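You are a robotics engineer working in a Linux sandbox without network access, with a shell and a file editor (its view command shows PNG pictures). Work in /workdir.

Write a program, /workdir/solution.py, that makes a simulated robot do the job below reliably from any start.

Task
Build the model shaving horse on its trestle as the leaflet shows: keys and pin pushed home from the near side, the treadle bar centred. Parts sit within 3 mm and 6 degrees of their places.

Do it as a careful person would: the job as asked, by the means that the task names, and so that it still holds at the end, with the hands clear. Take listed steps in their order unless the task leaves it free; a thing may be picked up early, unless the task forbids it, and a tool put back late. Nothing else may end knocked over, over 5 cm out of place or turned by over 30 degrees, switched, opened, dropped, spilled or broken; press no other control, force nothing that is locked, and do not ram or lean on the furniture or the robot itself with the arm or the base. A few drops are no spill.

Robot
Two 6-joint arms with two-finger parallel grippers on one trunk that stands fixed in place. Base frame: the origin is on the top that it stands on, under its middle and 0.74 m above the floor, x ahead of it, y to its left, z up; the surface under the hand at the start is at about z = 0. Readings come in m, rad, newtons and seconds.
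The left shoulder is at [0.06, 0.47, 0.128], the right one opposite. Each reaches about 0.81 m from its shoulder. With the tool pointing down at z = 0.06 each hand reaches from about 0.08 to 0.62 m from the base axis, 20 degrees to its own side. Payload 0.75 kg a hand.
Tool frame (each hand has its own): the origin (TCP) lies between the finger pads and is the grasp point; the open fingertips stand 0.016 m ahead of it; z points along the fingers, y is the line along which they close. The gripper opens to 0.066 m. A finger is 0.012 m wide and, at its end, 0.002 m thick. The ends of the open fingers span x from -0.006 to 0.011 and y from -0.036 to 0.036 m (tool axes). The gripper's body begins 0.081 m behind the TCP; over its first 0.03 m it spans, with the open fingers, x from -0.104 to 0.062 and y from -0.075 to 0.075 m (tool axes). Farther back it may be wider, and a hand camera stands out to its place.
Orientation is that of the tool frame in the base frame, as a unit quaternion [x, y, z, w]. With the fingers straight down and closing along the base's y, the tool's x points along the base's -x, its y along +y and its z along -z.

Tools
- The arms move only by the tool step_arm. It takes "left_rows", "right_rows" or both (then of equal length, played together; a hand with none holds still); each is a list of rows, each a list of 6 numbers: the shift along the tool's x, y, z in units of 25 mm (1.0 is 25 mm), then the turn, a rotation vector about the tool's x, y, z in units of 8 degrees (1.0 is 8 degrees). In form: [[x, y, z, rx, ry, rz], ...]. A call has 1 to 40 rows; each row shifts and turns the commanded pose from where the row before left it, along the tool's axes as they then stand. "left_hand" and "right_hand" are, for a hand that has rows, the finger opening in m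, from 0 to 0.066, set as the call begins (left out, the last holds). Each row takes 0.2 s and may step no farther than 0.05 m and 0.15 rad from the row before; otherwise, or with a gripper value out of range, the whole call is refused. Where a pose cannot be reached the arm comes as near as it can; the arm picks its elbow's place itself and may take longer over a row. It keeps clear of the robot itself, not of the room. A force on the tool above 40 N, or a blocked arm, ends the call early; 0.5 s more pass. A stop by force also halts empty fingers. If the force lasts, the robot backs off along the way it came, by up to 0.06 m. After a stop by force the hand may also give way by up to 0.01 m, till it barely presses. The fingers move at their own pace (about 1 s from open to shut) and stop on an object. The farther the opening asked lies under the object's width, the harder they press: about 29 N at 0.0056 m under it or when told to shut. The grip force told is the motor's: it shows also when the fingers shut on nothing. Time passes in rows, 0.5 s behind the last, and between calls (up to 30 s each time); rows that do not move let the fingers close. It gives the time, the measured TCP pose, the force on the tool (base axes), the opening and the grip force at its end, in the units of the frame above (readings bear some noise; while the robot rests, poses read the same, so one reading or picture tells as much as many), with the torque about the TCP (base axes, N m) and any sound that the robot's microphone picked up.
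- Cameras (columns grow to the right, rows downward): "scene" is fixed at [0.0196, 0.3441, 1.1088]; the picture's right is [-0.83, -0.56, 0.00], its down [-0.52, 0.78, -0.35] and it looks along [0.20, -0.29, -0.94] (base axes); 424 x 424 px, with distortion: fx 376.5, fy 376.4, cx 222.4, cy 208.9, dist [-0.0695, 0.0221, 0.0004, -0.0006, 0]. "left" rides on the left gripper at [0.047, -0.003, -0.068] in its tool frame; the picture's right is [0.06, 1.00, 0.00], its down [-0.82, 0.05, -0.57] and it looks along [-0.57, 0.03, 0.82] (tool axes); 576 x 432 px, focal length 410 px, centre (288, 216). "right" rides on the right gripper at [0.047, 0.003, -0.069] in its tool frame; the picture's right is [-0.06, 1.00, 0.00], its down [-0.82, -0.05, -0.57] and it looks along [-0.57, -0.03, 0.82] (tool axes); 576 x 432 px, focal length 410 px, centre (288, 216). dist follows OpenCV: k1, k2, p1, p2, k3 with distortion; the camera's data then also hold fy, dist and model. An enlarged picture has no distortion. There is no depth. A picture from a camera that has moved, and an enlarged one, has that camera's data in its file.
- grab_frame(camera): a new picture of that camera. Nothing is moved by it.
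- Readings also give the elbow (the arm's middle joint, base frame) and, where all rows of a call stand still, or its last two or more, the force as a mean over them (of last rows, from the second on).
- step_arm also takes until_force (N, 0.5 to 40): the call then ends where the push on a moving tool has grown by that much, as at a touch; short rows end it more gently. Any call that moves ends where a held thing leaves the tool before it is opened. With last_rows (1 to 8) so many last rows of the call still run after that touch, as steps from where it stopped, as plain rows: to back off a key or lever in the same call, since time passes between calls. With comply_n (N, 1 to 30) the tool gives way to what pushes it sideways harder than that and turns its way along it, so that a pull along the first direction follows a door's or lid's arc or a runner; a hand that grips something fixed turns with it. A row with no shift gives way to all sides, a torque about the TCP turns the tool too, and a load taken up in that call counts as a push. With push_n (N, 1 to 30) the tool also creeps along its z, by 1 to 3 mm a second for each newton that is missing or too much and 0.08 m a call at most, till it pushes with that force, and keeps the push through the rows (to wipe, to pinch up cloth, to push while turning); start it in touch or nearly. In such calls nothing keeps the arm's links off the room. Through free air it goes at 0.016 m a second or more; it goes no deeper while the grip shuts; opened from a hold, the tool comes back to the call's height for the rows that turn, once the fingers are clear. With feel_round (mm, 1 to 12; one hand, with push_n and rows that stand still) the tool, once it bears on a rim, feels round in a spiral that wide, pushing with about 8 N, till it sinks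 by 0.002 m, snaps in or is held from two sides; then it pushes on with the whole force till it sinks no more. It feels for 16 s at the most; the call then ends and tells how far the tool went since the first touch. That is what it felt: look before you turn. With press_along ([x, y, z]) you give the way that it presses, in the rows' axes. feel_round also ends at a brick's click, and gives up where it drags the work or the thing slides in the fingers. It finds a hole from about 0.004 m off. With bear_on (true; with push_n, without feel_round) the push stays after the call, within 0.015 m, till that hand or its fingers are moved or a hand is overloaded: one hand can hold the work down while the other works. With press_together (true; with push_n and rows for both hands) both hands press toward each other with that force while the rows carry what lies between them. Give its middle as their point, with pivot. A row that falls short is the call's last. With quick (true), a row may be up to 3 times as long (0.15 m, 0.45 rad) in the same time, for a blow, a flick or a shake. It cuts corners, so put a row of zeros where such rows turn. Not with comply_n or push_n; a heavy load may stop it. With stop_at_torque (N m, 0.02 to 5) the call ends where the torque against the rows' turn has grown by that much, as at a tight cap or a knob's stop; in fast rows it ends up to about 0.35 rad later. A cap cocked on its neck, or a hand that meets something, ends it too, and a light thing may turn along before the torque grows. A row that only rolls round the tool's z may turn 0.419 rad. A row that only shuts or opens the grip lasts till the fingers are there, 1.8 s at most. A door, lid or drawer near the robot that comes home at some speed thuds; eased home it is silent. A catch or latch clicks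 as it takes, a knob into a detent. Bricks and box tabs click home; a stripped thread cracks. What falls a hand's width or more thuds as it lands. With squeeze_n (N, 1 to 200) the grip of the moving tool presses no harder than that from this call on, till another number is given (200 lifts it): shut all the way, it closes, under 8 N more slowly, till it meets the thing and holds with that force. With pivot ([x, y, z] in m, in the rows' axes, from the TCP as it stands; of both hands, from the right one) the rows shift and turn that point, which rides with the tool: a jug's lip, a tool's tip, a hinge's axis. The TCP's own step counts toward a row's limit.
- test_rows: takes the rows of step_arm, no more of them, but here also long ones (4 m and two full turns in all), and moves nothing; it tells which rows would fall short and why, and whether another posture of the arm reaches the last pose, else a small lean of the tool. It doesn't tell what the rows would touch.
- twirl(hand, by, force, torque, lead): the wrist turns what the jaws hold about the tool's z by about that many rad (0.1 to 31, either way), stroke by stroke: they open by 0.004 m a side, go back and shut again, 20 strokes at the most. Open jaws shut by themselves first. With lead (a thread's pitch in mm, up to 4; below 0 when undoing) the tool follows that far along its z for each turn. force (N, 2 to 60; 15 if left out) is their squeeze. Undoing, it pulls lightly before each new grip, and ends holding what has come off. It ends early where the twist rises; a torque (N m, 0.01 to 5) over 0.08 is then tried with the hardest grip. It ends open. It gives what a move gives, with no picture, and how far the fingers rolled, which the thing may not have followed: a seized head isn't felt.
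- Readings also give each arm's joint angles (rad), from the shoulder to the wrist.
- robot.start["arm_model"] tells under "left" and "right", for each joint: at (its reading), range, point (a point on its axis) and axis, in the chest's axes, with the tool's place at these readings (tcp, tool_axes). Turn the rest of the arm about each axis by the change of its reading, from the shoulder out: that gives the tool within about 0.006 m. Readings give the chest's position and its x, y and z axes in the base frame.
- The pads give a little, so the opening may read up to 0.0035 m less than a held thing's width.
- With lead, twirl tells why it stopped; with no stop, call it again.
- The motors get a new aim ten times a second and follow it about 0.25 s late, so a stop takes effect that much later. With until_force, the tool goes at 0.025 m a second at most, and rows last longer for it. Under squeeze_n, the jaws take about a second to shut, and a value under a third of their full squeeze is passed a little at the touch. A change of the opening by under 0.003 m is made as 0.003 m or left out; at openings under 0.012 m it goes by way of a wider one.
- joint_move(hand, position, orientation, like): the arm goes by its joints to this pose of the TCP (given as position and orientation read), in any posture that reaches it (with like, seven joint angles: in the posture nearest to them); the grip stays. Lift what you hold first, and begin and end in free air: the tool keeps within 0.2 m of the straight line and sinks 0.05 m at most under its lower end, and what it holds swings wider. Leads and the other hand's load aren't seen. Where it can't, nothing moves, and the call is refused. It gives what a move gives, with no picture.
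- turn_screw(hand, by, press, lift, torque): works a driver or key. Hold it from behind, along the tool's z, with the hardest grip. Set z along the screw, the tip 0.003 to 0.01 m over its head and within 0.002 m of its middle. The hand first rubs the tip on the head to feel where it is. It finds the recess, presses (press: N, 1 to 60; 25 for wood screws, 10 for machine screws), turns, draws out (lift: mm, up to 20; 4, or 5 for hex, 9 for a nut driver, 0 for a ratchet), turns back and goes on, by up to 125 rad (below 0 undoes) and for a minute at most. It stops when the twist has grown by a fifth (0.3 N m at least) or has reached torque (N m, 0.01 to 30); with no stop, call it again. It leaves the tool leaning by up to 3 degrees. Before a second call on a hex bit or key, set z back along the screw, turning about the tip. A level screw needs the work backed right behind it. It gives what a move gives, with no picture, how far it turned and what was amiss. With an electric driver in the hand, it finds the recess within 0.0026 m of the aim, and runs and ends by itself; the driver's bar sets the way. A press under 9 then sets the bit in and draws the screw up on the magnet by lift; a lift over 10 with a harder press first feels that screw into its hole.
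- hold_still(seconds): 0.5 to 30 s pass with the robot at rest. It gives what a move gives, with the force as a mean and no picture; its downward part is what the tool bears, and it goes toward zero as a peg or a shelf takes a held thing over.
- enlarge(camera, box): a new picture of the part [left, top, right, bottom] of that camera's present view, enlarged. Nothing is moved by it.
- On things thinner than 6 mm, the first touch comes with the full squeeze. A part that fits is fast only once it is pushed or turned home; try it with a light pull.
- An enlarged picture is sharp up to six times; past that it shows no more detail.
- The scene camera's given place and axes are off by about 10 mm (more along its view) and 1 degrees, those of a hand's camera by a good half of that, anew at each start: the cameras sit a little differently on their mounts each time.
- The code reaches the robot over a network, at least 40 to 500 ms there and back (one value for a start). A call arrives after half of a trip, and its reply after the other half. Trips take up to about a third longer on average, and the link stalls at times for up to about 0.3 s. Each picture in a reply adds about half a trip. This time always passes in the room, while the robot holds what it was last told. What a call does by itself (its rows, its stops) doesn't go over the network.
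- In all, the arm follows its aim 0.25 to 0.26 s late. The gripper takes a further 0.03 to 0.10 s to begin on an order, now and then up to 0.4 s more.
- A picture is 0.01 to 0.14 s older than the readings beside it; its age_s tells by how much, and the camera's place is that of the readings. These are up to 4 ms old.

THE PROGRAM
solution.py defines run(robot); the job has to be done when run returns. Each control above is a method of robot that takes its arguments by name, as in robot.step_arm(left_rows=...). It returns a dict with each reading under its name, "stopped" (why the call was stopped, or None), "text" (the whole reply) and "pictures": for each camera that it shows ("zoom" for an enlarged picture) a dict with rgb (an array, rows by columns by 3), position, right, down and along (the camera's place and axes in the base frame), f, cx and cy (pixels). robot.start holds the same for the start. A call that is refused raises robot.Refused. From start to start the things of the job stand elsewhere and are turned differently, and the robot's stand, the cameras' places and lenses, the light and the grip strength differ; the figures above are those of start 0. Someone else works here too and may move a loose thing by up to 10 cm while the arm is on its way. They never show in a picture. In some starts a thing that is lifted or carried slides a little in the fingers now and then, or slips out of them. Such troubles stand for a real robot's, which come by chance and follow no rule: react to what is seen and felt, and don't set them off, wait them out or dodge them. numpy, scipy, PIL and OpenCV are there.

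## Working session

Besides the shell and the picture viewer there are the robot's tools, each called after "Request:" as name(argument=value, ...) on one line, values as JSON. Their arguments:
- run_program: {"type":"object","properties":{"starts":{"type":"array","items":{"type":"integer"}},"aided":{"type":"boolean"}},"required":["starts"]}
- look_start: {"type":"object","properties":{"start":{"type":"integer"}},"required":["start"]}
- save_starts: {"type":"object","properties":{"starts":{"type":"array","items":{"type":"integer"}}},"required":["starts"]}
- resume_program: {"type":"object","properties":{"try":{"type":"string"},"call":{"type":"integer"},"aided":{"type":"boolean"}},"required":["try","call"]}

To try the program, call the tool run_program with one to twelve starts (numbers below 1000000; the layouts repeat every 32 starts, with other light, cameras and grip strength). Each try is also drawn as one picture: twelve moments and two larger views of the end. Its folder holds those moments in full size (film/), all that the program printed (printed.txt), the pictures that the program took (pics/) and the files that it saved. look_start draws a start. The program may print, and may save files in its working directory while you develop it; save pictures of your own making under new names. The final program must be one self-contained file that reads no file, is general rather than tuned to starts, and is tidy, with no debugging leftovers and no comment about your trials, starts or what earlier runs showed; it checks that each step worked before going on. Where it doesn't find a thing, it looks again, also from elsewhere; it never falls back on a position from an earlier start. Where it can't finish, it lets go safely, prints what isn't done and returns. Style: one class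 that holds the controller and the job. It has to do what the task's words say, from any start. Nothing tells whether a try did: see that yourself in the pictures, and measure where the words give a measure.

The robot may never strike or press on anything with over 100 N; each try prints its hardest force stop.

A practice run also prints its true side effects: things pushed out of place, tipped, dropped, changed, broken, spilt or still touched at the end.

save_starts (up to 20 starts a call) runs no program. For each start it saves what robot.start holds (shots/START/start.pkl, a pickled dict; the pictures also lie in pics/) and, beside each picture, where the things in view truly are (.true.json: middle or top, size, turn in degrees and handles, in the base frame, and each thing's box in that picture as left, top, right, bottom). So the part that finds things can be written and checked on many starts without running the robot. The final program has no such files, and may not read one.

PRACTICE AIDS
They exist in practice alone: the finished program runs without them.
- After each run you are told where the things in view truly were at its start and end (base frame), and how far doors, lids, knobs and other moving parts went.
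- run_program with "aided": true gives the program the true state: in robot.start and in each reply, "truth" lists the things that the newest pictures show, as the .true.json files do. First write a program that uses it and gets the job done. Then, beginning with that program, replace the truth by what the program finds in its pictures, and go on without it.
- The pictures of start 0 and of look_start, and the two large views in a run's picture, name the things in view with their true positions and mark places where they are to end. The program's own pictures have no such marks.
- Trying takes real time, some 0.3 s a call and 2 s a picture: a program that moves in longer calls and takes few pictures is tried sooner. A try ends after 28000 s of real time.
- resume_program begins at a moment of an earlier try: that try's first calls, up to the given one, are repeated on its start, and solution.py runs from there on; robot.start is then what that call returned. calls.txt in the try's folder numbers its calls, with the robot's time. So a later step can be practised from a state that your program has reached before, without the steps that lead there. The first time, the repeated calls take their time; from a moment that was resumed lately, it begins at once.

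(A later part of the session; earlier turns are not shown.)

Request:
run_program(starts=[381413,257228,273605,868808,335877,880676,553928,586266])

```text
start 381413: the program ran to its end; ended at 3845 s after 1720 calls; force stops 0; side effects: none; picture: runs/045_start381413/film.png
truly, at the start (base frame, m): model trestle middle [0.317, -0.015, 0.064], turned -90.0 degrees; cherry riser middle [0.549, 0.055, 0.045], turned -26.0 degrees; cherry riser middle [0.497, 0.246, 0.045], turned 174.0 degrees; slotted bridge middle [0.287, 0.33, 0.01], turned -90.0 degrees; maple lever middle [0.362, 0.304, 0.105], turned -93.0 degrees; walnut horse head middle [0.165, -0.207, 0.011], turned 74.0 degrees; brass pivot pin middle [0.279, -0.271, 0.016], turned -90.0 degrees; walnut treadle bar middle [0.282, -0.313, 0.016], turned -90.0 degrees; tapered walnut key middle [0.126, -0.301, 0.005], turned 113.0 degrees; tapered walnut key middle [0.41, -0.306, 0.005], turned 78.0 degrees; tapered walnut key middle [0.207, -0.421, 0.005], turned 177.0 degrees; cherry seat board middle [0.419, -0.441, 0.007], turned 23.0 degrees; green leather seat pad middle [0.069, 0.192, 0.008], turned -84.0 degrees; leaflet middle [0.585, -0.201, 0.133], turned -90.0 degrees; pin rest middle [0.282, -0.355, 0.007], turned -90.0 degrees; slotted block middle [0.365, 0.364, 0.012], turned -93.0 degrees
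truly, at the end (base frame, m): model trestle middle [0.321, -0.01, 0.064], turned -91.0 degrees; cherry riser middle [0.322, 0.085, 0.136], turned -91.0 degrees; cherry riser middle [0.323, 0.145, 0.136], turned -91.0 degrees; slotted bridge middle [0.321, 0.06, 0.147], turned -91.0 degrees; maple lever middle [0.321, 0.025, 0.116], turned -91.0 degrees; walnut horse head middle [0.321, 0.012, 0.178], turned -91.0 degrees; brass pivot pin middle [0.317, 0.025, 0.146], turned -91.0 degrees; walnut treadle bar middle [0.321, 0.025, 0.044], turned 89.0 degrees; tapered walnut key middle [0.324, 0.085, 0.162], turned -91.0 degrees; tapered walnut key middle [0.324, 0.145, 0.162], turned -91.0 degrees; tapered walnut key middle [0.321, 0.025, 0.194], turned -91.0 degrees; cherry seat board middle [0.32, -0.14, 0.114], turned -90.0 degrees; green leather seat pad middle [0.32, -0.14, 0.129], turned 89.0 degrees; slotted block middle [0.364, 0.365, 0.012], turned -93.0 degrees; pin rest middle [0.282, -0.356, 0.007], turned -90.0 degrees; leaflet middle [0.585, -0.201, 0.133], turned -90.0 degrees
truly, parts that move: tan card box inner wall turns from 90 (shut) to 0 (open) degrees: -0 at the start, -0 to -0 on the way, -0 at the end; tan card box wall top turns from 90 (shut) to 0 (open) degrees: -0 at the start, -0 to -0 on the way, -0 at the end; tan card box front wall turns from 90 (shut) to 0 (open) degrees: -0 at the start, -0 to -0 on the way, -0 at the end; tan card box left front ear turns from 90 (shut) to 0 (open) degrees: -0 at the start, -0 to -0 on the way, -0 at the end
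The shaving horse is built.

start 257228: the program ran to its end; ended at 2719 s after 1327 calls; force stops 0; side effects: none; picture: runs/045_start257228/film.png
truly, at the start (base frame, m): model trestle middle [0.361, 0.032, 0.064], turned -90.0 degrees; cherry riser middle [0.479, 0.159, 0.045], turned 62.0 degrees; cherry riser middle [0.655, 0.317, 0.045], turned 99.0 degrees; slotted bridge middle [0.314, 0.373, 0.01], turned -91.0 degrees; maple lever middle [0.429, 0.309, 0.105], turned -105.0 degrees; walnut horse head middle [0.212, -0.092, 0.011], turned 89.0 degrees; brass pivot pin middle [0.349, -0.217, 0.016], turned -86.0 degrees; walnut treadle bar middle [0.355, -0.258, 0.016], turned -86.0 degrees; tapered walnut key middle [0.274, -0.321, 0.005], turned 116.0 degrees; tapered walnut key middle [0.361, -0.342, 0.017], turned -86.0 degrees; cherry seat board middle [0.485, -0.434, 0.007], turned 2.0 degrees; green leather seat pad middle [0.14, 0.289, 0.008], turned 134.0 degrees; pin rest middle [0.358, -0.3, 0.007], turned -86.0 degrees; leaflet middle [0.616, -0.116, 0.133], turned -89.0 degrees; slotted block middle [0.445, 0.366, 0.012], turned -105.0 degrees
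truly, at the end (base frame, m): model trestle middle [0.361, 0.032, 0.064], turned -90.0 degrees; cherry riser middle [0.362, 0.186, 0.137], turned -90.0 degrees; cherry riser middle [0.362, 0.126, 0.136], turned -90.0 degrees; slotted bridge middle [0.362, 0.101, 0.147], turned -90.0 degrees; maple lever middle [0.361, 0.066, 0.116], turned -90.0 degrees; walnut horse head middle [0.361, 0.053, 0.178], turned -90.0 degrees; brass pivot pin middle [0.357, 0.066, 0.146], turned -90.0 degrees; walnut treadle bar middle [0.361, 0.067, 0.044], turned 90.0 degrees; tapered walnut key middle [0.363, 0.186, 0.163], turned -90.0 degrees; tapered walnut key middle [0.361, 0.126, 0.162], turned -90.0 degrees; tapered walnut key middle [0.362, 0.066, 0.194], turned -90.0 degrees; cherry seat board middle [0.361, -0.098, 0.114], turned -90.0 degrees; green leather seat pad middle [0.361, -0.098, 0.129], turned -90.0 degrees; pin rest middle [0.357, -0.303, 0.007], turned -86.0 degrees; slotted block middle [0.445, 0.366, 0.012], turned -105.0 degrees; paint carton middle [0.319, -0.655, 0.01], turned -86.0 degrees
truly, parts that move: tan card box left front ear turns from 90 (shut) to 0 (open) degrees: -0 at the start, -0 to -0 on the way, -0 at the end; tan card box inner wall turns from 90 (shut) to 0 (open) degrees: -0 at the start, -0 to -0 on the way, -0 at the end; tan card box wall top turns from 90 (shut) to 0 (open) degrees: -0 at the start, -0 to -0 on the way, -0 at the end; tan card box front wall turns from 90 (shut) to 0 (open) degrees: -0 at the start, -0 to -0 on the way, -0 at the end
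The shaving horse is built.

start 273605: the program ran to its end; ended at 3066 s after 1458 calls; force stops 0; side effects: none; picture: runs/045_start273605/film.png
truly, at the start (base frame, m): model trestle middle [0.317, -0.015, 0.064], turned -90.0 degrees; cherry riser middle [0.549, 0.055, 0.045], turned -26.0 degrees; cherry riser middle [0.497, 0.246, 0.045], turned 174.0 degrees; slotted bridge middle [0.287, 0.33, 0.01], turned -90.0 degrees; maple lever middle [0.362, 0.304, 0.105], turned -93.0 degrees; walnut horse head middle [0.165, -0.207, 0.011], turned 74.0 degrees; brass pivot pin middle [0.279, -0.271, 0.016], turned -90.0 degrees; walnut treadle bar middle [0.282, -0.313, 0.016], turned -90.0 degrees; tapered walnut key middle [0.126, -0.301, 0.005], turned 113.0 degrees; tapered walnut key middle [0.41, -0.306, 0.005], turned 78.0 degrees; tapered walnut key middle [0.207, -0.421, 0.005], turned 177.0 degrees; cherry seat board middle [0.419, -0.441, 0.007], turned 23.0 degrees; green leather seat pad middle [0.069, 0.192, 0.008], turned -84.0 degrees; pin rest middle [0.282, -0.355, 0.007], turned -90.0 degrees; leaflet middle [0.585, -0.201, 0.133], turned -90.0 degrees; slotted block middle [0.365, 0.364, 0.012], turned -93.0 degrees
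truly, at the end (base frame, m): model trestle middle [0.317, -0.015, 0.064], turned -90.0 degrees; cherry riser middle [0.317, 0.08, 0.136], turned -91.0 degrees; cherry riser middle [0.317, 0.139, 0.137], turned -90.0 degrees; slotted bridge middle [0.317, 0.054, 0.147], turned -90.0 degrees; maple lever middle [0.317, 0.02, 0.116], turned -90.0 degrees; walnut horse head middle [0.317, 0.006, 0.178], turned -90.0 degrees; brass pivot pin middle [0.313, 0.019, 0.146], turned -90.0 degrees; walnut treadle bar middle [0.316, 0.021, 0.044], turned -90.0 degrees; tapered walnut key middle [0.316, 0.079, 0.162], turned -90.0 degrees; tapered walnut key middle [0.318, 0.139, 0.163], turned -90.0 degrees; tapered walnut key middle [0.317, 0.018, 0.194], turned -90.0 degrees; cherry seat board middle [0.317, -0.145, 0.114], turned 90.0 degrees; green leather seat pad middle [0.317, -0.145, 0.129], turned 90.0 degrees; slotted block middle [0.364, 0.364, 0.012], turned -93.0 degrees; pin rest middle [0.282, -0.356, 0.007], turned -90.0 degrees; leaflet middle [0.585, -0.201, 0.133], turned -90.0 degrees
truly, parts that move: tan card box inner wall turns from 90 (shut) to 0 (open) degrees: -0 at the start, -0 to -0 on the way, -0 at the end; tan card box wall top turns from 90 (shut) to 0 (open) degrees: -0 at the start, -0 to -0 on the way, -0 at the end
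The shaving horse is built.

start 868808: the program ran to its end; ended at 3073 s after 1348 calls; force stops 0; side effects: none; picture: runs/045_start868808/film.png
truly, at the start (base frame, m): model trestle middle [0.319, 0.04, 0.064], turned -90.0 degrees; cherry riser middle [0.427, 0.195, 0.045], turned 172.0 degrees; cherry riser middle [0.553, 0.453, 0.045], turned -40.0 degrees; slotted bridge middle [0.355, 0.4, 0.01], turned -82.0 degrees; maple lever middle [0.5, 0.247, 0.105], turned -100.0 degrees; walnut horse head middle [0.126, 0.028, 0.011], turned 163.0 degrees; brass pivot pin middle [0.292, -0.222, 0.016], turned -92.0 degrees; walnut treadle bar middle [0.294, -0.264, 0.016], turned -92.0 degrees; tapered walnut key middle [0.191, -0.324, 0.005], turned 98.0 degrees; tapered walnut key middle [0.292, -0.348, 0.017], turned -92.0 degrees; tapered walnut key middle [0.358, -0.428, 0.005], turned -138.0 degrees; cherry seat board middle [0.387, -0.33, 0.007], turned -101.0 degrees; green leather seat pad middle [0.165, 0.333, 0.008], turned -156.0 degrees; leaflet middle [0.556, -0.205, 0.133], turned -90.0 degrees; pin rest middle [0.293, -0.306, 0.007], turned -92.0 degrees; slotted block middle [0.511, 0.306, 0.012], turned -100.0 degrees
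truly, at the end (base frame, m): model trestle middle [0.319, 0.04, 0.064], turned -90.0 degrees; cherry riser middle [0.32, 0.134, 0.136], turned -90.0 degrees; cherry riser middle [0.321, 0.194, 0.137], turned -90.0 degrees; slotted bridge middle [0.32, 0.109, 0.147], turned -90.0 degrees; maple lever middle [0.32, 0.075, 0.116], turned -90.0 degrees; walnut horse head middle [0.32, 0.061, 0.178], turned -90.0 degrees; brass pivot pin middle [0.316, 0.074, 0.146], turned -90.0 degrees; walnut treadle bar middle [0.319, 0.076, 0.044], turned 91.0 degrees; tapered walnut key middle [0.321, 0.134, 0.162], turned -90.0 degrees; tapered walnut key middle [0.32, 0.074, 0.194], turned -90.0 degrees; tapered walnut key middle [0.321, 0.194, 0.163], turned -90.0 degrees; cherry seat board middle [0.318, -0.09, 0.114], turned -91.0 degrees; green leather seat pad middle [0.318, -0.09, 0.129], turned -91.0 degrees; pin rest middle [0.293, -0.306, 0.007], turned -92.0 degrees; slotted block middle [0.509, 0.306, 0.012], turned -101.0 degrees; leaflet middle [0.556, -0.205, 0.133], turned -90.0 degrees
truly, parts that move: tan card box left front ear turns from 90 (shut) to 0 (open) degrees: -0 at the start, -0 to -0 on the way, -0 at the end
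The shaving horse is built.

start 335877: the program ran to its end; ended at 4957 s after 2246 calls; force stops 0; side effects: none; picture: runs/045_start335877/film.png
truly, at the start (base frame, m): model trestle middle [0.317, -0.015, 0.064], turned -90.0 degrees; cherry riser middle [0.549, 0.055, 0.045], turned -26.0 degrees; cherry riser middle [0.497, 0.246, 0.045], turned 174.0 degrees; slotted bridge middle [0.287, 0.33, 0.01], turned -90.0 degrees; maple lever middle [0.362, 0.304, 0.105], turned -93.0 degrees; walnut horse head middle [0.164, -0.207, 0.011], turned 74.0 degrees; brass pivot pin middle [0.279, -0.271, 0.016], turned -90.0 degrees; walnut treadle bar middle [0.282, -0.313, 0.016], turned -90.0 degrees; tapered walnut key middle [0.126, -0.301, 0.005], turned 113.0 degrees; tapered walnut key middle [0.409, -0.307, 0.005], turned 78.0 degrees; tapered walnut key middle [0.207, -0.421, 0.005], turned 177.0 degrees; cherry seat board middle [0.419, -0.441, 0.007], turned 23.0 degrees; green leather seat pad middle [0.069, 0.192, 0.008], turned -84.0 degrees; leaflet middle [0.585, -0.201, 0.133], turned -90.0 degrees; pin rest middle [0.282, -0.355, 0.007], turned -90.0 degrees; slotted block middle [0.365, 0.364, 0.012], turned -93.0 degrees
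truly, at the end (base frame, m): model trestle middle [0.317, -0.015, 0.064], turned -90.0 degrees; cherry riser middle [0.317, 0.08, 0.136], turned -90.0 degrees; cherry riser middle [0.317, 0.14, 0.137], turned -90.0 degrees; slotted bridge middle [0.317, 0.055, 0.147], turned -90.0 degrees; maple lever middle [0.317, 0.02, 0.116], turned -90.0 degrees; walnut horse head middle [0.317, 0.006, 0.178], turned -90.0 degrees; brass pivot pin middle [0.313, 0.02, 0.146], turned -90.0 degrees; walnut treadle bar middle [0.317, 0.021, 0.044], turned -90.0 degrees; tapered walnut key middle [0.319, 0.079, 0.162], turned -90.0 degrees; tapered walnut key middle [0.318, 0.139, 0.163], turned -89.0 degrees; tapered walnut key middle [0.317, 0.019, 0.194], turned -90.0 degrees; cherry seat board middle [0.318, -0.145, 0.114], turned 90.0 degrees; green leather seat pad middle [0.317, -0.144, 0.129], turned 90.0 degrees; slotted block middle [0.364, 0.364, 0.012], turned -93.0 degrees; pin rest middle [0.277, -0.358, 0.007], turned -88.0 degrees; leaflet middle [0.585, -0.201, 0.133], turned -90.0 degrees
truly, parts that move: tan card box inner wall turns from 90 (shut) to 0 (open) degrees: -0 at the start, -0 to -0 on the way, -0 at the end; tan card box wall top turns from 90 (shut) to 0 (open) degrees: -0 at the start, -0 to -0 on the way, -0 at the end; tan card box left front ear turns from 90 (shut) to 0 (open) degrees: -0 at the start, -0 to -0 on the way, -0 at the end
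The shaving horse is built.

start 880676: the program ran to its end; ended at 3612 s after 1694 calls; force stops 0; side effects: none; picture: runs/045_start880676/film.png
truly, at the start (base frame, m): model trestle middle [0.352, 0.024, 0.064], turned -99.0 degrees; cherry riser middle [0.65, 0.325, 0.015], turned -148.0 degrees; cherry riser middle [0.62, 0.449, 0.045], turned 14.0 degrees; slotted bridge middle [0.4, 0.367, 0.01], turned -74.0 degrees; maple lever middle [0.585, 0.208, 0.105], turned -58.0 degrees; brass pivot pin middle [0.329, -0.221, 0.016], turned -90.0 degrees; walnut treadle bar middle [0.332, -0.263, 0.016], turned -90.0 degrees; tapered walnut key middle [0.389, -0.311, 0.005], turned -14.0 degrees; tapered walnut key middle [0.434, -0.392, 0.005], turned 29.0 degrees; tapered walnut key middle [0.175, -0.391, 0.005], turned 32.0 degrees; cherry seat board middle [0.47, -0.292, 0.007], turned -89.0 degrees; green leather seat pad middle [0.197, 0.374, 0.008], turned 59.0 degrees; slotted block middle [0.553, 0.259, 0.012], turned -58.0 degrees; pin rest middle [0.332, -0.305, 0.007], turned -90.0 degrees; leaflet middle [0.638, -0.165, 0.133], turned -90.0 degrees
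truly, at the end (base frame, m): model trestle middle [0.352, 0.024, 0.064], turned -99.0 degrees; cherry riser middle [0.367, 0.117, 0.136], turned -99.0 degrees; cherry riser middle [0.376, 0.176, 0.137], turned -99.0 degrees; slotted bridge middle [0.363, 0.092, 0.147], turned -99.0 degrees; maple lever middle [0.357, 0.058, 0.116], turned -99.0 degrees; walnut horse head middle [0.355, 0.044, 0.178], turned -99.0 degrees; brass pivot pin middle [0.354, 0.058, 0.146], turned -99.0 degrees; walnut treadle bar middle [0.357, 0.058, 0.044], turned -99.0 degrees; tapered walnut key middle [0.368, 0.116, 0.162], turned -99.0 degrees; tapered walnut key middle [0.377, 0.176, 0.163], turned -99.0 degrees; tapered walnut key middle [0.358, 0.057, 0.194], turned -99.0 degrees; cherry seat board middle [0.332, -0.105, 0.114], turned -99.0 degrees; green leather seat pad middle [0.332, -0.104, 0.129], turned -99.0 degrees; pin rest middle [0.331, -0.306, 0.007], turned -90.0 degrees; slotted block middle [0.553, 0.26, 0.012], turned -58.0 degrees; leaflet middle [0.638, -0.165, 0.133], turned -90.0 degrees
truly, parts that move: tan card box inner wall turns from 90 (shut) to 0 (open) degrees: -0 at the start, -0 to -0 on the way, -0 at the end; tan card box left front ear turns from 90 (shut) to 0 (open) degrees: -0 at the start, -0 to -0 on the way, -0 at the end; tan card box wall top turns from 90 (shut) to 0 (open) degrees: -0 at the start, -0 to -0 on the way, -0 at the end; tan card box front wall turns from 90 (shut) to 0 (open) degrees: -0 at the start, -0 to -0 on the way, -0 at the end
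The shaving horse is built.

start 553928: the program ran to its end; ended at 2734 s after 1238 calls; force stops 0; side effects: none; picture: runs/045_start553928/film.png
truly, at the start (base frame, m): model trestle middle [0.319, 0.04, 0.064], turned -90.0 degrees; cherry riser middle [0.427, 0.195, 0.045], turned 172.0 degrees; cherry riser middle [0.553, 0.453, 0.045], turned -40.0 degrees; slotted bridge middle [0.355, 0.4, 0.01], turned -82.0 degrees; maple lever middle [0.5, 0.247, 0.105], turned -100.0 degrees; walnut horse head middle [0.126, 0.028, 0.011], turned 163.0 degrees; brass pivot pin middle [0.292, -0.222, 0.016], turned -92.0 degrees; walnut treadle bar middle [0.294, -0.264, 0.016], turned -92.0 degrees; tapered walnut key middle [0.191, -0.324, 0.005], turned 98.0 degrees; tapered walnut key middle [0.292, -0.348, 0.017], turned -92.0 degrees; tapered walnut key middle [0.358, -0.428, 0.005], turned -138.0 degrees; cherry seat board middle [0.387, -0.33, 0.007], turned -101.0 degrees; green leather seat pad middle [0.165, 0.333, 0.008], turned -156.0 degrees; slotted block middle [0.511, 0.306, 0.012], turned -100.0 degrees; leaflet middle [0.556, -0.205, 0.133], turned -90.0 degrees; pin rest middle [0.293, -0.306, 0.007], turned -92.0 degrees
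truly, at the end (base frame, m): model trestle middle [0.319, 0.04, 0.064], turned -90.0 degrees; cherry riser middle [0.32, 0.134, 0.136], turned -91.0 degrees; cherry riser middle [0.321, 0.194, 0.137], turned -90.0 degrees; slotted bridge middle [0.32, 0.109, 0.147], turned -91.0 degrees; maple lever middle [0.32, 0.075, 0.116], turned -90.0 degrees; walnut horse head middle [0.32, 0.061, 0.178], turned -90.0 degrees; brass pivot pin middle [0.316, 0.074, 0.146], turned -90.0 degrees; walnut treadle bar middle [0.32, 0.075, 0.044], turned 89.0 degrees; tapered walnut key middle [0.321, 0.134, 0.162], turned -90.0 degrees; tapered walnut key middle [0.32, 0.074, 0.194], turned -90.0 degrees; tapered walnut key middle [0.322, 0.194, 0.163], turned -90.0 degrees; cherry seat board middle [0.318, -0.09, 0.114], turned -90.0 degrees; green leather seat pad middle [0.318, -0.09, 0.129], turned 89.0 degrees; pin rest middle [0.293, -0.306, 0.007], turned -92.0 degrees; leaflet middle [0.556, -0.205, 0.133], turned -90.0 degrees; slotted block middle [0.511, 0.306, 0.012], turned -100.0 degrees
truly, parts that move: tan card box inner wall turns from 90 (shut) to 0 (open) degrees: -0 at the start, -0 to -0 on the way, -0 at the end; tan card box left front ear turns from 90 (shut) to 0 (open) degrees: -0 at the start, -0 to -0 on the way, -0 at the end; tan card box wall top turns from 90 (shut) to 0 (open) degrees: -0 at the start, -0 to -0 on the way, -0 at the end
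The shaving horse is built.

start 586266: the program ran to its end; ended at 2497 s after 1155 calls; force stops 0; side effects: none; picture: runs/045_start586266/film.png
truly, at the start (base frame, m): model trestle middle [0.363, -0.01, 0.064], turned 81.0 degrees; cherry riser middle [0.547, 0.36, 0.045], turned 154.0 degrees; cherry riser middle [0.139, 0.14, 0.045], turned 164.0 degrees; slotted bridge middle [0.221, 0.36, 0.01], turned -98.0 degrees; maple lever middle [0.388, 0.31, 0.105], turned -90.0 degrees; walnut horse head middle [0.133, -0.128, 0.011], turned -20.0 degrees; brass pivot pin middle [0.294, -0.263, 0.016], turned -93.0 degrees; walnut treadle bar middle [0.295, -0.305, 0.016], turned -93.0 degrees; tapered walnut key middle [0.384, -0.29, 0.005], turned 160.0 degrees; tapered walnut key middle [0.434, -0.372, 0.005], turned 84.0 degrees; tapered walnut key middle [0.409, -0.434, 0.005], turned -56.0 degrees; cherry seat board middle [0.292, -0.53, 0.007], turned -132.0 degrees; green leather seat pad middle [0.187, -0.019, 0.008], turned -8.0 degrees; pin rest middle [0.293, -0.347, 0.007], turned -93.0 degrees; leaflet middle [0.58, -0.267, 0.133], turned -89.0 degrees; slotted block middle [0.389, 0.37, 0.012], turned -90.0 degrees
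truly, at the end (base frame, m): model trestle middle [0.363, -0.01, 0.064], turned 81.0 degrees; cherry riser middle [0.347, -0.103, 0.136], turned 81.0 degrees; cherry riser middle [0.338, -0.162, 0.137], turned 81.0 degrees; slotted bridge middle [0.351, -0.078, 0.147], turned 81.0 degrees; maple lever middle [0.357, -0.043, 0.116], turned 81.0 degrees; walnut horse head middle [0.358, -0.031, 0.179], turned 81.0 degrees; brass pivot pin middle [0.36, -0.044, 0.146], turned 80.0 degrees; walnut treadle bar middle [0.358, -0.041, 0.044], turned 82.0 degrees; tapered walnut key middle [0.348, -0.103, 0.162], turned 80.0 degrees; tapered walnut key middle [0.355, -0.044, 0.194], turned 79.0 degrees; tapered walnut key middle [0.337, -0.162, 0.163], turned 81.0 degrees; cherry seat board middle [0.383, 0.118, 0.114], turned -99.0 degrees; green leather seat pad middle [0.384, 0.118, 0.129], turned 81.0 degrees; slotted block middle [0.388, 0.37, 0.012], turned -91.0 degrees; pin rest middle [0.293, -0.347, 0.007], turned -93.0 degrees; leaflet middle [0.58, -0.267, 0.133], turned -89.0 degrees
truly, parts that move: tan card box left front ear turns from 90 (shut) to 0 (open) degrees: -0 at the start, -0 to -0 on the way, -0 at the end; tan card box inner wall turns from 90 (shut) to 0 (open) degrees: -0 at the start, -0 to -0 on the way, -0 at the end
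The shaving horse is built.
```

```bash
cd /workdir && cp solution.py dev/solution_045.py && cp -r src dev/src_045; ls runs/045_start335877; sed -n '300,312p' runs/045_start335877/calls.txt | cut -c1-260; for d in runs/045_*; do echo $d $(grep -ciE 'thud|sound|slip|left the' $d/calls.txt); done; ls runs/045_start335877/pics | wc -l; df -h /workdir | tail -1
```

```text
calls.txt
film
film.png
pics
printed.txt
solution.py
300 670.0 s step_arm
301 670.9 s joint_move
302 677.6 s step_arm
303 677.8 s grab_frame
304 679.8 s step_arm
305 682.1 s step_arm
306 683.8 s step_arm
307 686.0 s step_arm
308 688.1 s step_arm
309 688.3 s grab_frame
310 690.1 s step_arm
311 692.4 s step_arm
312 694.0 s step_arm
runs/045_start257228 0
runs/045_start273605 0
runs/045_start335877 0
runs/045_start381413 0
runs/045_start553928 0
runs/045_start586266 0
runs/045_start868808 0
runs/045_start880676 0
1304
/dev/vda        252G   17G   65G  20% /
```

View /workdir/runs/045_start335877/film.png

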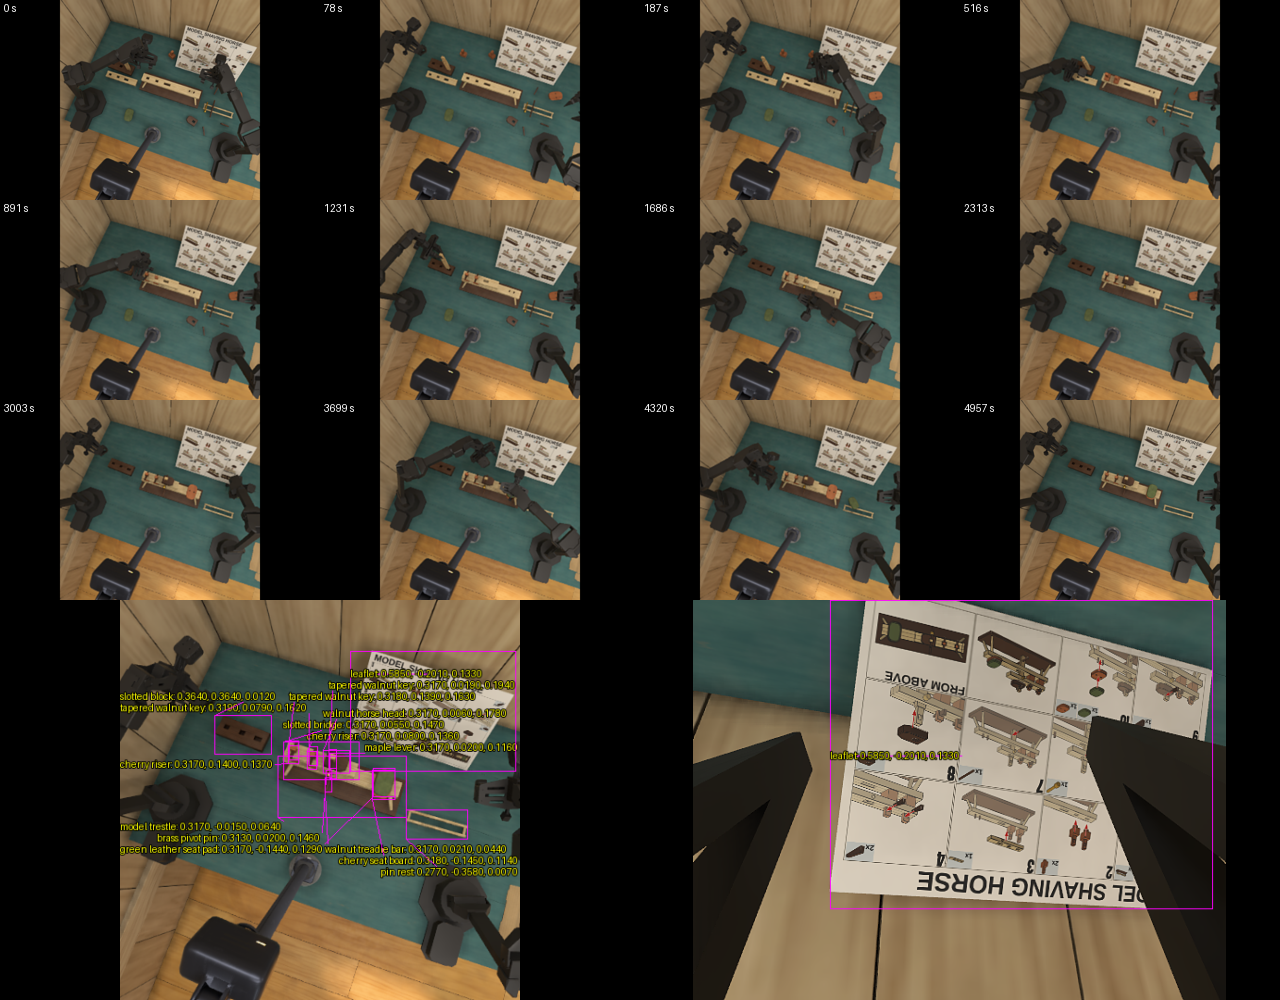

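```bash
cd /workdir && cat pic; ls runs/045_start335877/pics | grep png | tail -5; awk '$2>2950 && ($4=="grab_frame"||$4=="enlarge"){printf "%s:%d%s ",$1,$2,substr($4,1,1)}' runs/045_start335877/calls.txt
```

```text
#!/usr/bin/env python3
"""pic RUN cols call...: pictures taken at these calls"""
import sys,glob,os,cv2,numpy as np
d=glob.glob(f'/workdir/runs/{sys.argv[1]}*')[0]; cols=int(sys.argv[2])
calls=[int(l.split()[0]) for l in open(d+'/calls.txt') if l[0].isdigit() and l.split()[3] in('grab_frame','enlarge')]
fs=sorted((f for f in glob.glob(d+'/pics/*.png') if not os.path.basename(f).startswith('000_')),key=lambda f:int(os.path.basename(f).split('_')[0]))
ims=[]
for n in map(int,sys.argv[3:]):
    k=min(range(len(calls)),key=lambda k:abs(calls[k]-n)); im=cv2.resize(cv2.imread(fs[k]),(480,360)); cv2.putText(im,str(calls[k]),(3,15),0,.5,(0,255,255)); ims.append(im); print(fs[k])
while len(ims)%cols: ims.append(ims[0]*0)
cv2.imwrite('/tmp/m.png',np.vstack([np.hstack(ims[i:i+cols]) for i in range(0,len(ims),cols)]))
993_zoom.png
995_right.png
996_zoom.png
998_right.png
999_zoom.png
1355:2957g 1356:2957e 1360:2968e 1366:2994g 1378:3022g 1383:3031g 1386:3038e 1389:3045g 1393:3051g 1402:3068g 1409:3095g 1410:3095e 1413:3104e 1425:3128g 1426:3128e 1430:3141e 1432:3145g 1433:3145e 1435:3152g 1436:3153e 1443:3166g 1444:3166e 1448:3180e 1450:3184g 1451:3184e 1453:3192g 1454:3192e 1461:3205g 1462:3205e 1465:3215e 1467:3219g 1468:3219e 1470:3226g 1471:3227e 1476:3236g 1477:3236e 1480:3244e 1482:3248g 1483:3248e 1485:3256g 1486:3256e 1501:3302g 1502:3303e 1505:3309e 1511:3332g 1523:3356g 1528:3365g 1531:3372e 1534:3376g 1538:3383g 1545:3396g 1552:3416g 1553:3417e 1556:3423e 1562:3436g 1563:3436e 1566:3443e 1568:3447g 1569:3447e 1571:3455g 1572:3455e 1577:3464g 1578:3464e 1581:3473e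 1583:3478g 1584:3478e 1586:3485g 1587:3485e 1592:3495g 1593:3495e 1596:3503e 1598:3507g 1599:3507e 1601:3514g 1602:3514e 1607:3524g 1608:3524e 1611:3531e 1613:3535g 1614:3536e 1616:3543g 1617:3543e 1633:3582g 1634:3583e 1637:3592e 1643:3604g 1644:3604e 1647:3613e 1649:3617g 1650:3617e 1652:3625g 1653:3625e 1662:3642g 1663:3643e 1667:3654e 1669:3659g 1670:3659e 1672:3666g 1673:3666e 1682:3683g 1683:3684e 1687:3695e 1689:3699g 1690:3699e 1692:3707g 1693:3707e 1696:3712g 1697:3712e 1700:3721e 1702:3725g 1703:3726e 1705:3733g 1706:3733e 1720:3768g 1732:3794g 1737:3804g 1740:3811e 1744:3847g 1748:3853g 1757:3875g 1760:3883g 1763:3894e 1766:3900g 1770:3907g 1777:3920g 1784:3944g 1785:3944e 1788:3953e 1796:3969g 1797:3969e 1800:3978e 1802:3982g 1803:3982e 1805:3990g 1806:3990e 1811:3999g 1812:3999e 1815:4009e 1817:4013g 1818:4014e 1820:4021g 1821:4021e 1830:4038g 1831:4039e 1834:4048e 1836:4052g 1837:4052e 1839:4059g 1840:4059e 1847:4073g 1848:4073e 1852:4085e 1854:4089g 1855:4089e 1857:4096g 1858:4096e 1876:4151g 1881:4161g 1884:4167g 1887:4174g 1890:4180e 1893:4185g 1896:4192g 1901:4202g 1904:4207g 1907:4215g 1910:4219g 1913:4226g 1916:4232g 1919:4238g 1924:4247g 1927:4254g 1930:4260g 1933:4264g 1936:4268g 1939:4272g 1942:4276g 1947:4287g 1950:4293g 1954:4306g 1957:4315g 1960:4320g 1963:4330g 1966:4335g 1971:4345g 1974:4354g 1977:4358g 1981:4371g 1984:4377g 1987:4381g 1990:4385g 1995:4395e 1999:4432g 2003:4438g 2008:4447g 2011:4451g 2016:4460g 2019:4467g 2022:4471g 2025:4475g 2028:4481g 2031:4484g 2034:4489g 2039:4498g 2042:4503g 2045:4507g 2048:4512g 2051:4516g 2054:4520g 2057:4524g 2062:4535g 2065:4540g 2068:4548g 2072:4561g 2075:4566g 2078:4569g 2081:4573g 2086:4587g 2089:4596g 2093:4609g 2096:4614g 2099:4619g 2102:4623g 2105:4627g 2110:4637e 2114:4651g 2118:4657g 2127:4674g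 2134:4700g 2135:4700e 2139:4711e 2151:4736g 2152:4737e 2155:4745e 2157:4750g 2158:4750e 2160:4753g 2161:4753e 2166:4760g 2167:4761e 2173:4782e 2176:4789e 2179:4794e 2182:4802e 2185:4812e 2190:4827e 2195:4844g 2199:4851g 2207:4866g 2210:4869g 2214:4876g 2223:4893g 2226:4898e 2229:4903e 2232:4912e 2235:4920e 2239:4933e 2244:4948e 
```

```bash
cd /workdir && ./pic 045_start335877 4 1402 1409 1410 1413 1425 1426 1432 1433 1435 1436 1485 1486 >/dev/null
```

```text
(no output)
```

View /tmp/m.png

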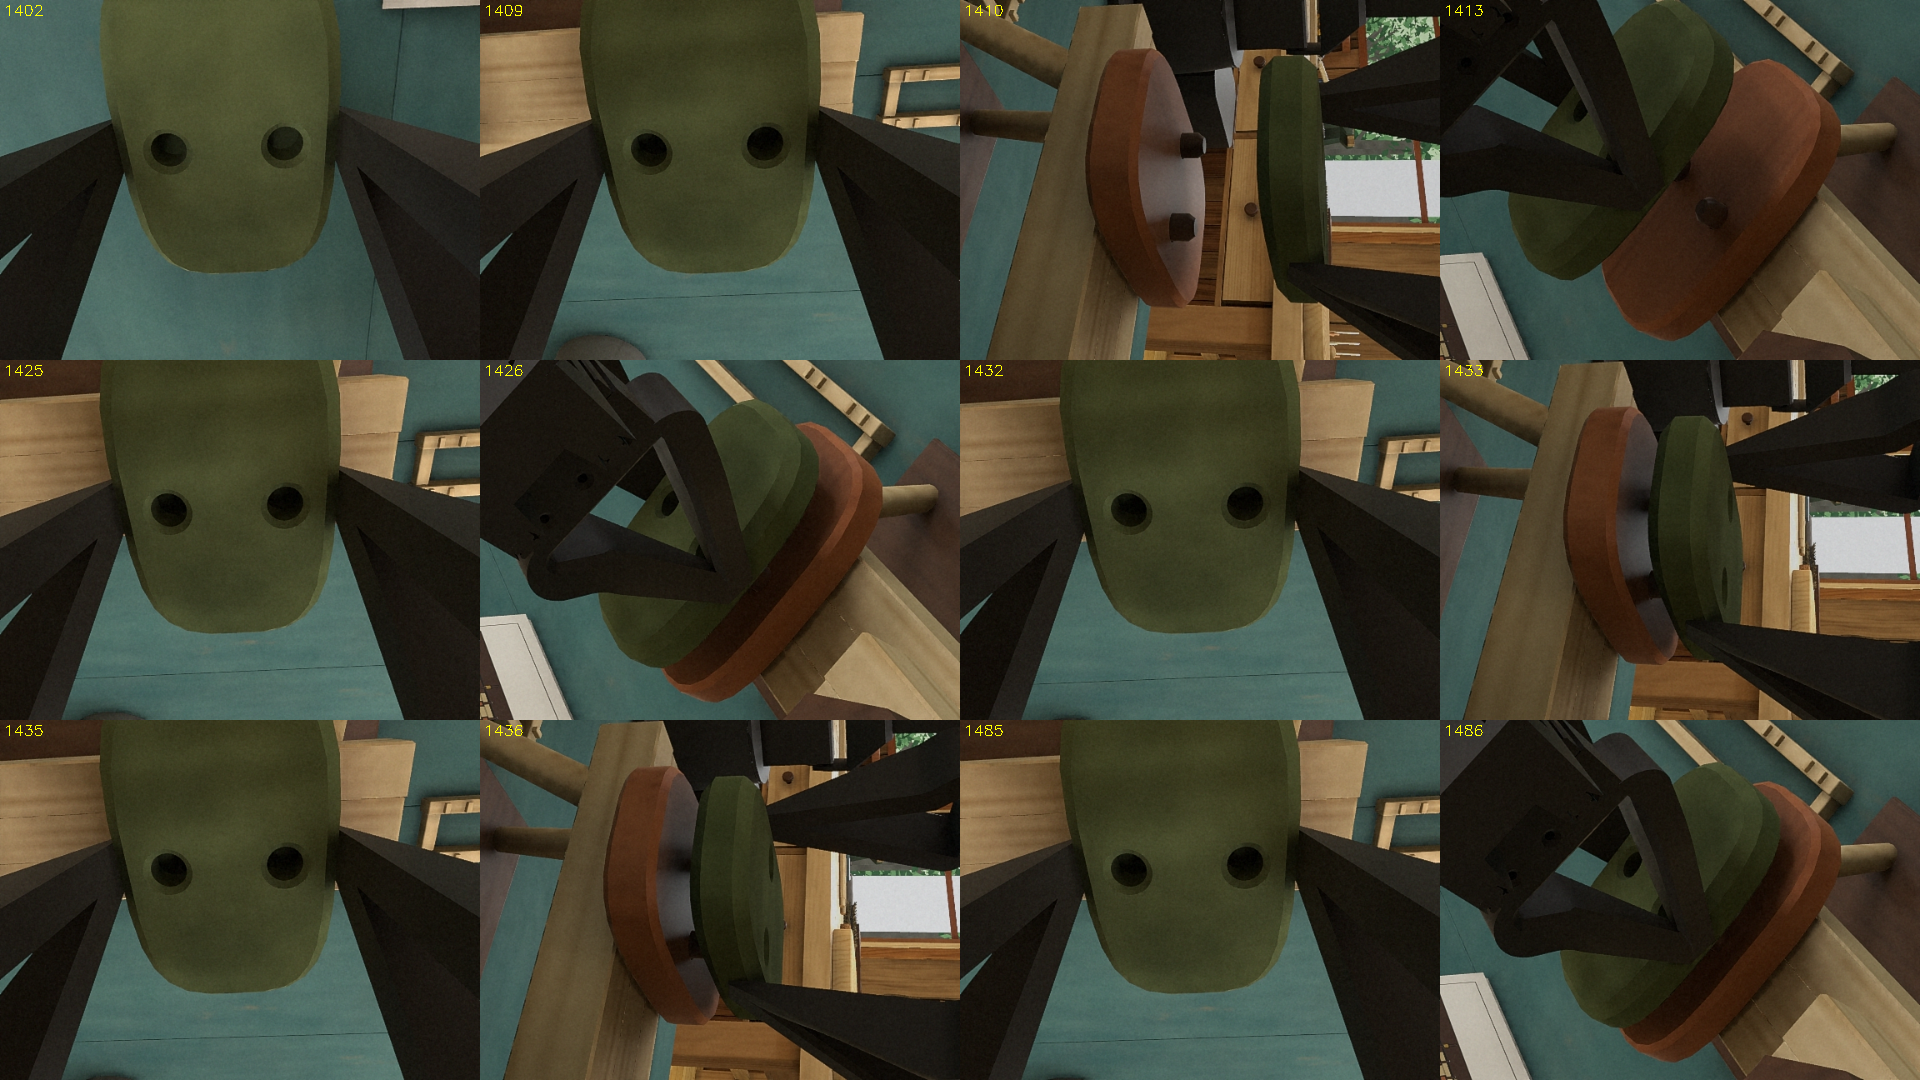

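```bash
cd /workdir && ./pic 045_start335877 4 1360 1366 1378 1383 1386 1389 1393 1402 1857 1876 1881 1995 2110 2114 2127 2134 >/dev/null; sed -n '1360,1402p' runs/045_start335877/calls.txt | awk '{printf "%s:%d:%s ",$1,$2,substr($4,1,5)}'
```

```text
1360:2968:enlar 1361:2972:joint 1362:2977:step_ 1363:2980:joint 1364:2987:step_ 1365:2994:step_ 1366:2994:grab_ 1367:2997:step_ 1368:2999:step_ 1369:3002:step_ 1370:3003:step_ 1371:3005:step_ 1372:3006:step_ 1373:3009:step_ 1374:3010:joint 1375:3017:step_ 1376:3018:joint 1377:3022:step_ 1378:3022:grab_ 1379:3023:joint 1380:3027:step_ 1381:3028:joint 1382:3031:step_ 1383:3031:grab_ 1384:3034:joint 1385:3038:step_ 1386:3038:enlar 1387:3039:joint 1388:3044:step_ 1389:3045:grab_ 1390:3047:step_ 1391:3049:step_ 1392:3051:step_ 1393:3051:grab_ 1394:3053:step_ 1395:3055:step_ 1396:3057:step_ 1397:3060:step_ 1398:3060:step_ 1399:3064:step_ 1400:3065:step_ 1401:3068:step_ 1402:3068:grab_ 
```

View /tmp/m.png

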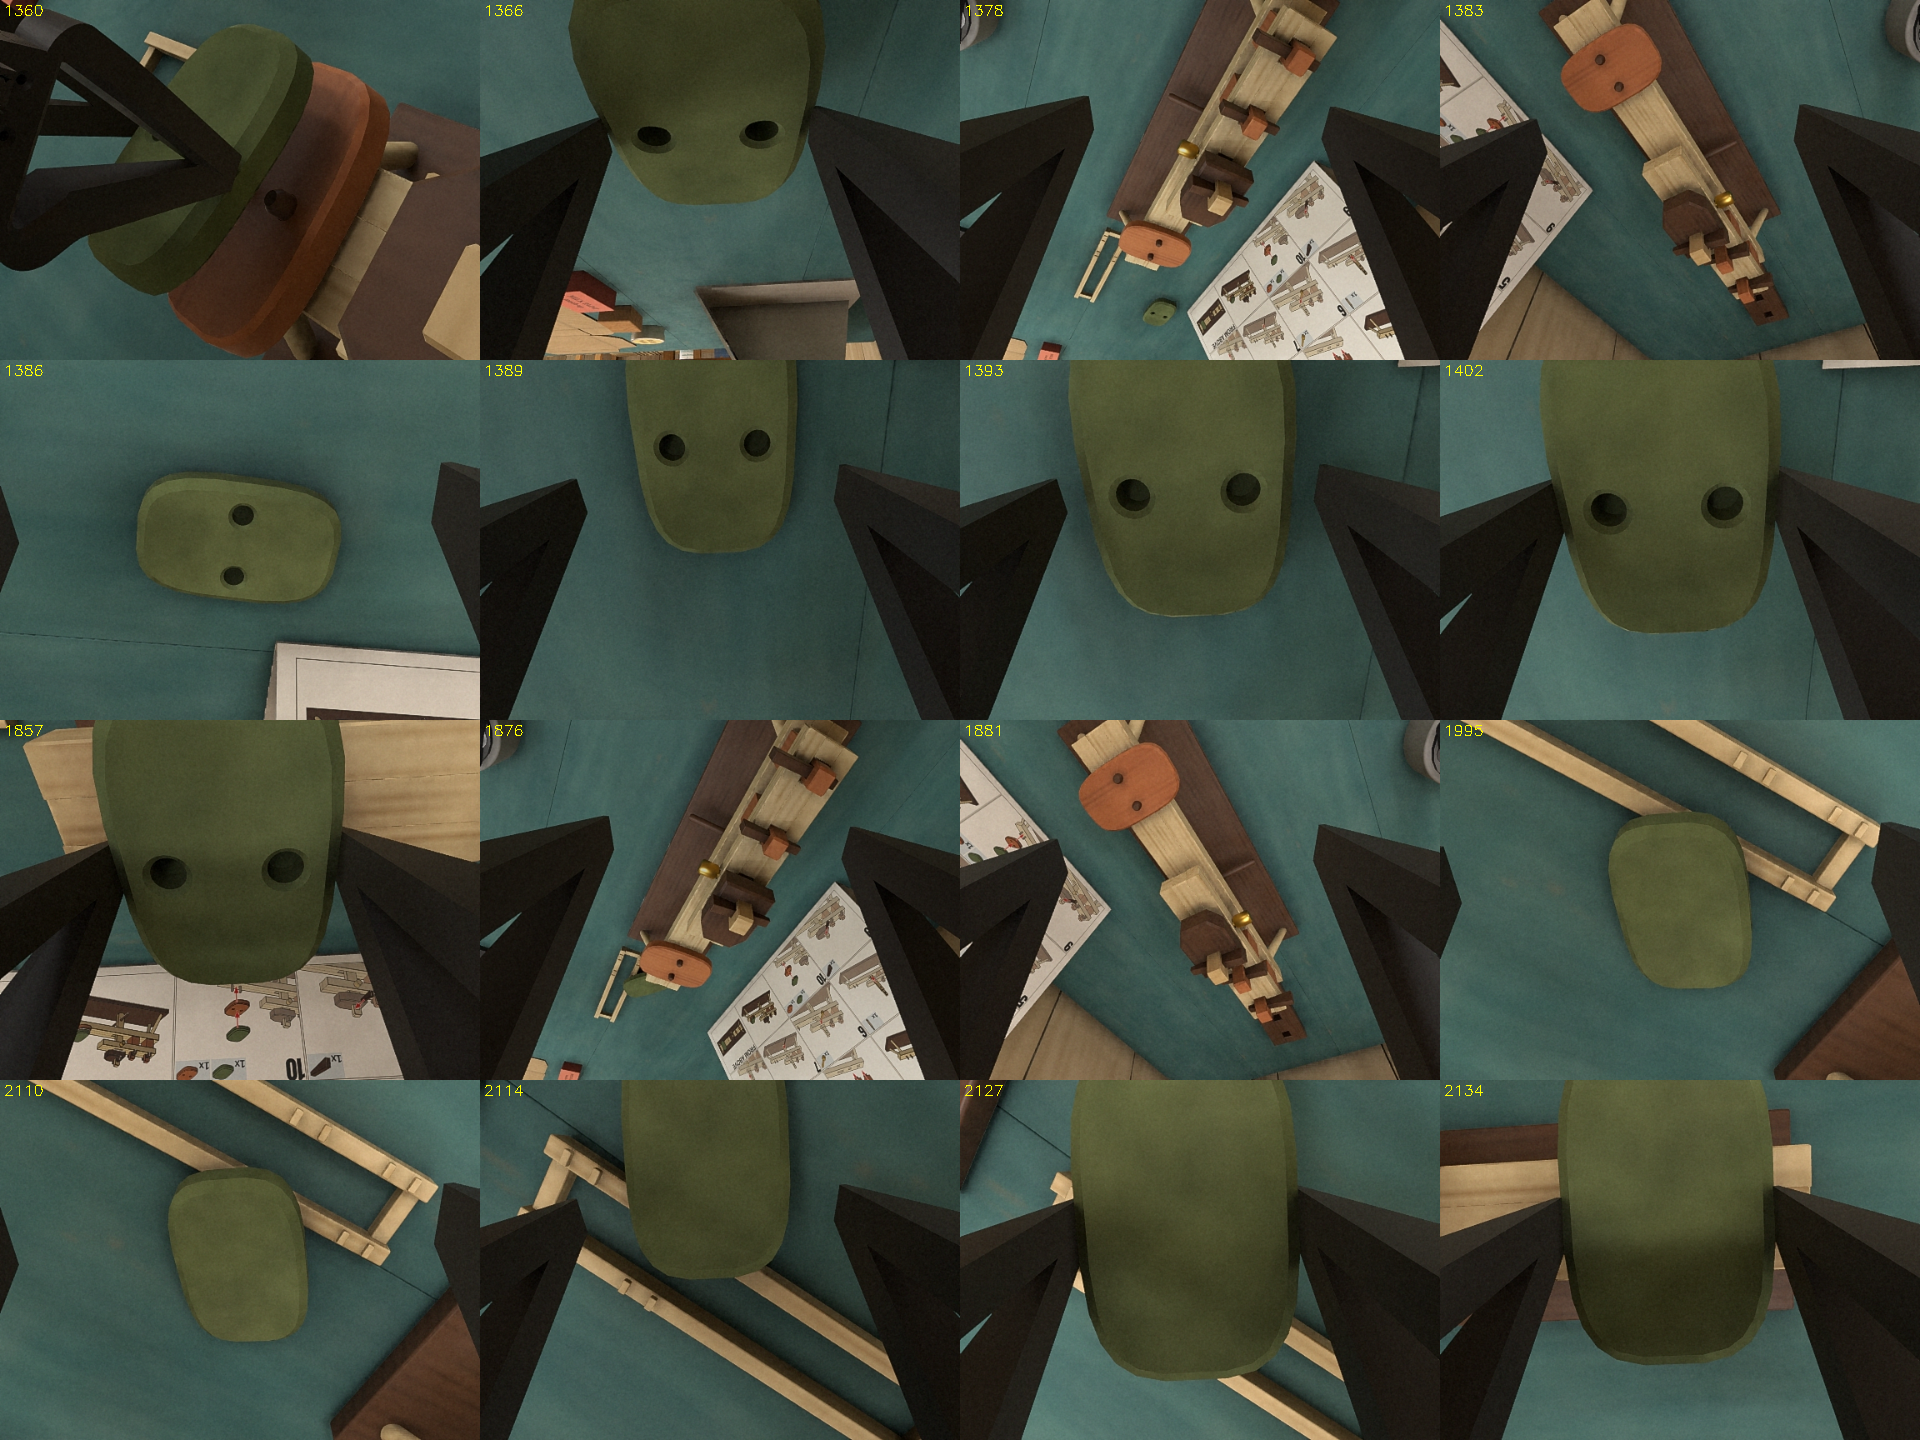

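```bash
cd /workdir && awk '$1>1230 && $1<1360 && ($4=="grab_frame"||$4=="enlarge"){printf "%s ",$1}' runs/045_start335877/calls.txt; L=$(awk '$1>1230 && $1<1360 && ($4=="grab_frame"||$4=="enlarge"){print $1}' runs/045_start335877/calls.txt | tail -24); ./pic 045_start335877 6 $L >/dev/null; python3 -c "
import cv2; i=cv2.imread('/tmp/m.png'); cv2.imwrite('/tmp/m.png',cv2.resize(i,None,fx=.6,fy=.6,interpolation=cv2.INTER_AREA))"
```

```text
1234 1237 1240 1243 1247 1251 1258 1265 1266 1269 1279 1280 1283 1285 1286 1288 1289 1296 1297 1301 1303 1304 1306 1307 1312 1313 1316 1318 1319 1321 1322 1329 1330 1333 1335 1336 1338 1339 1355 1356 
```

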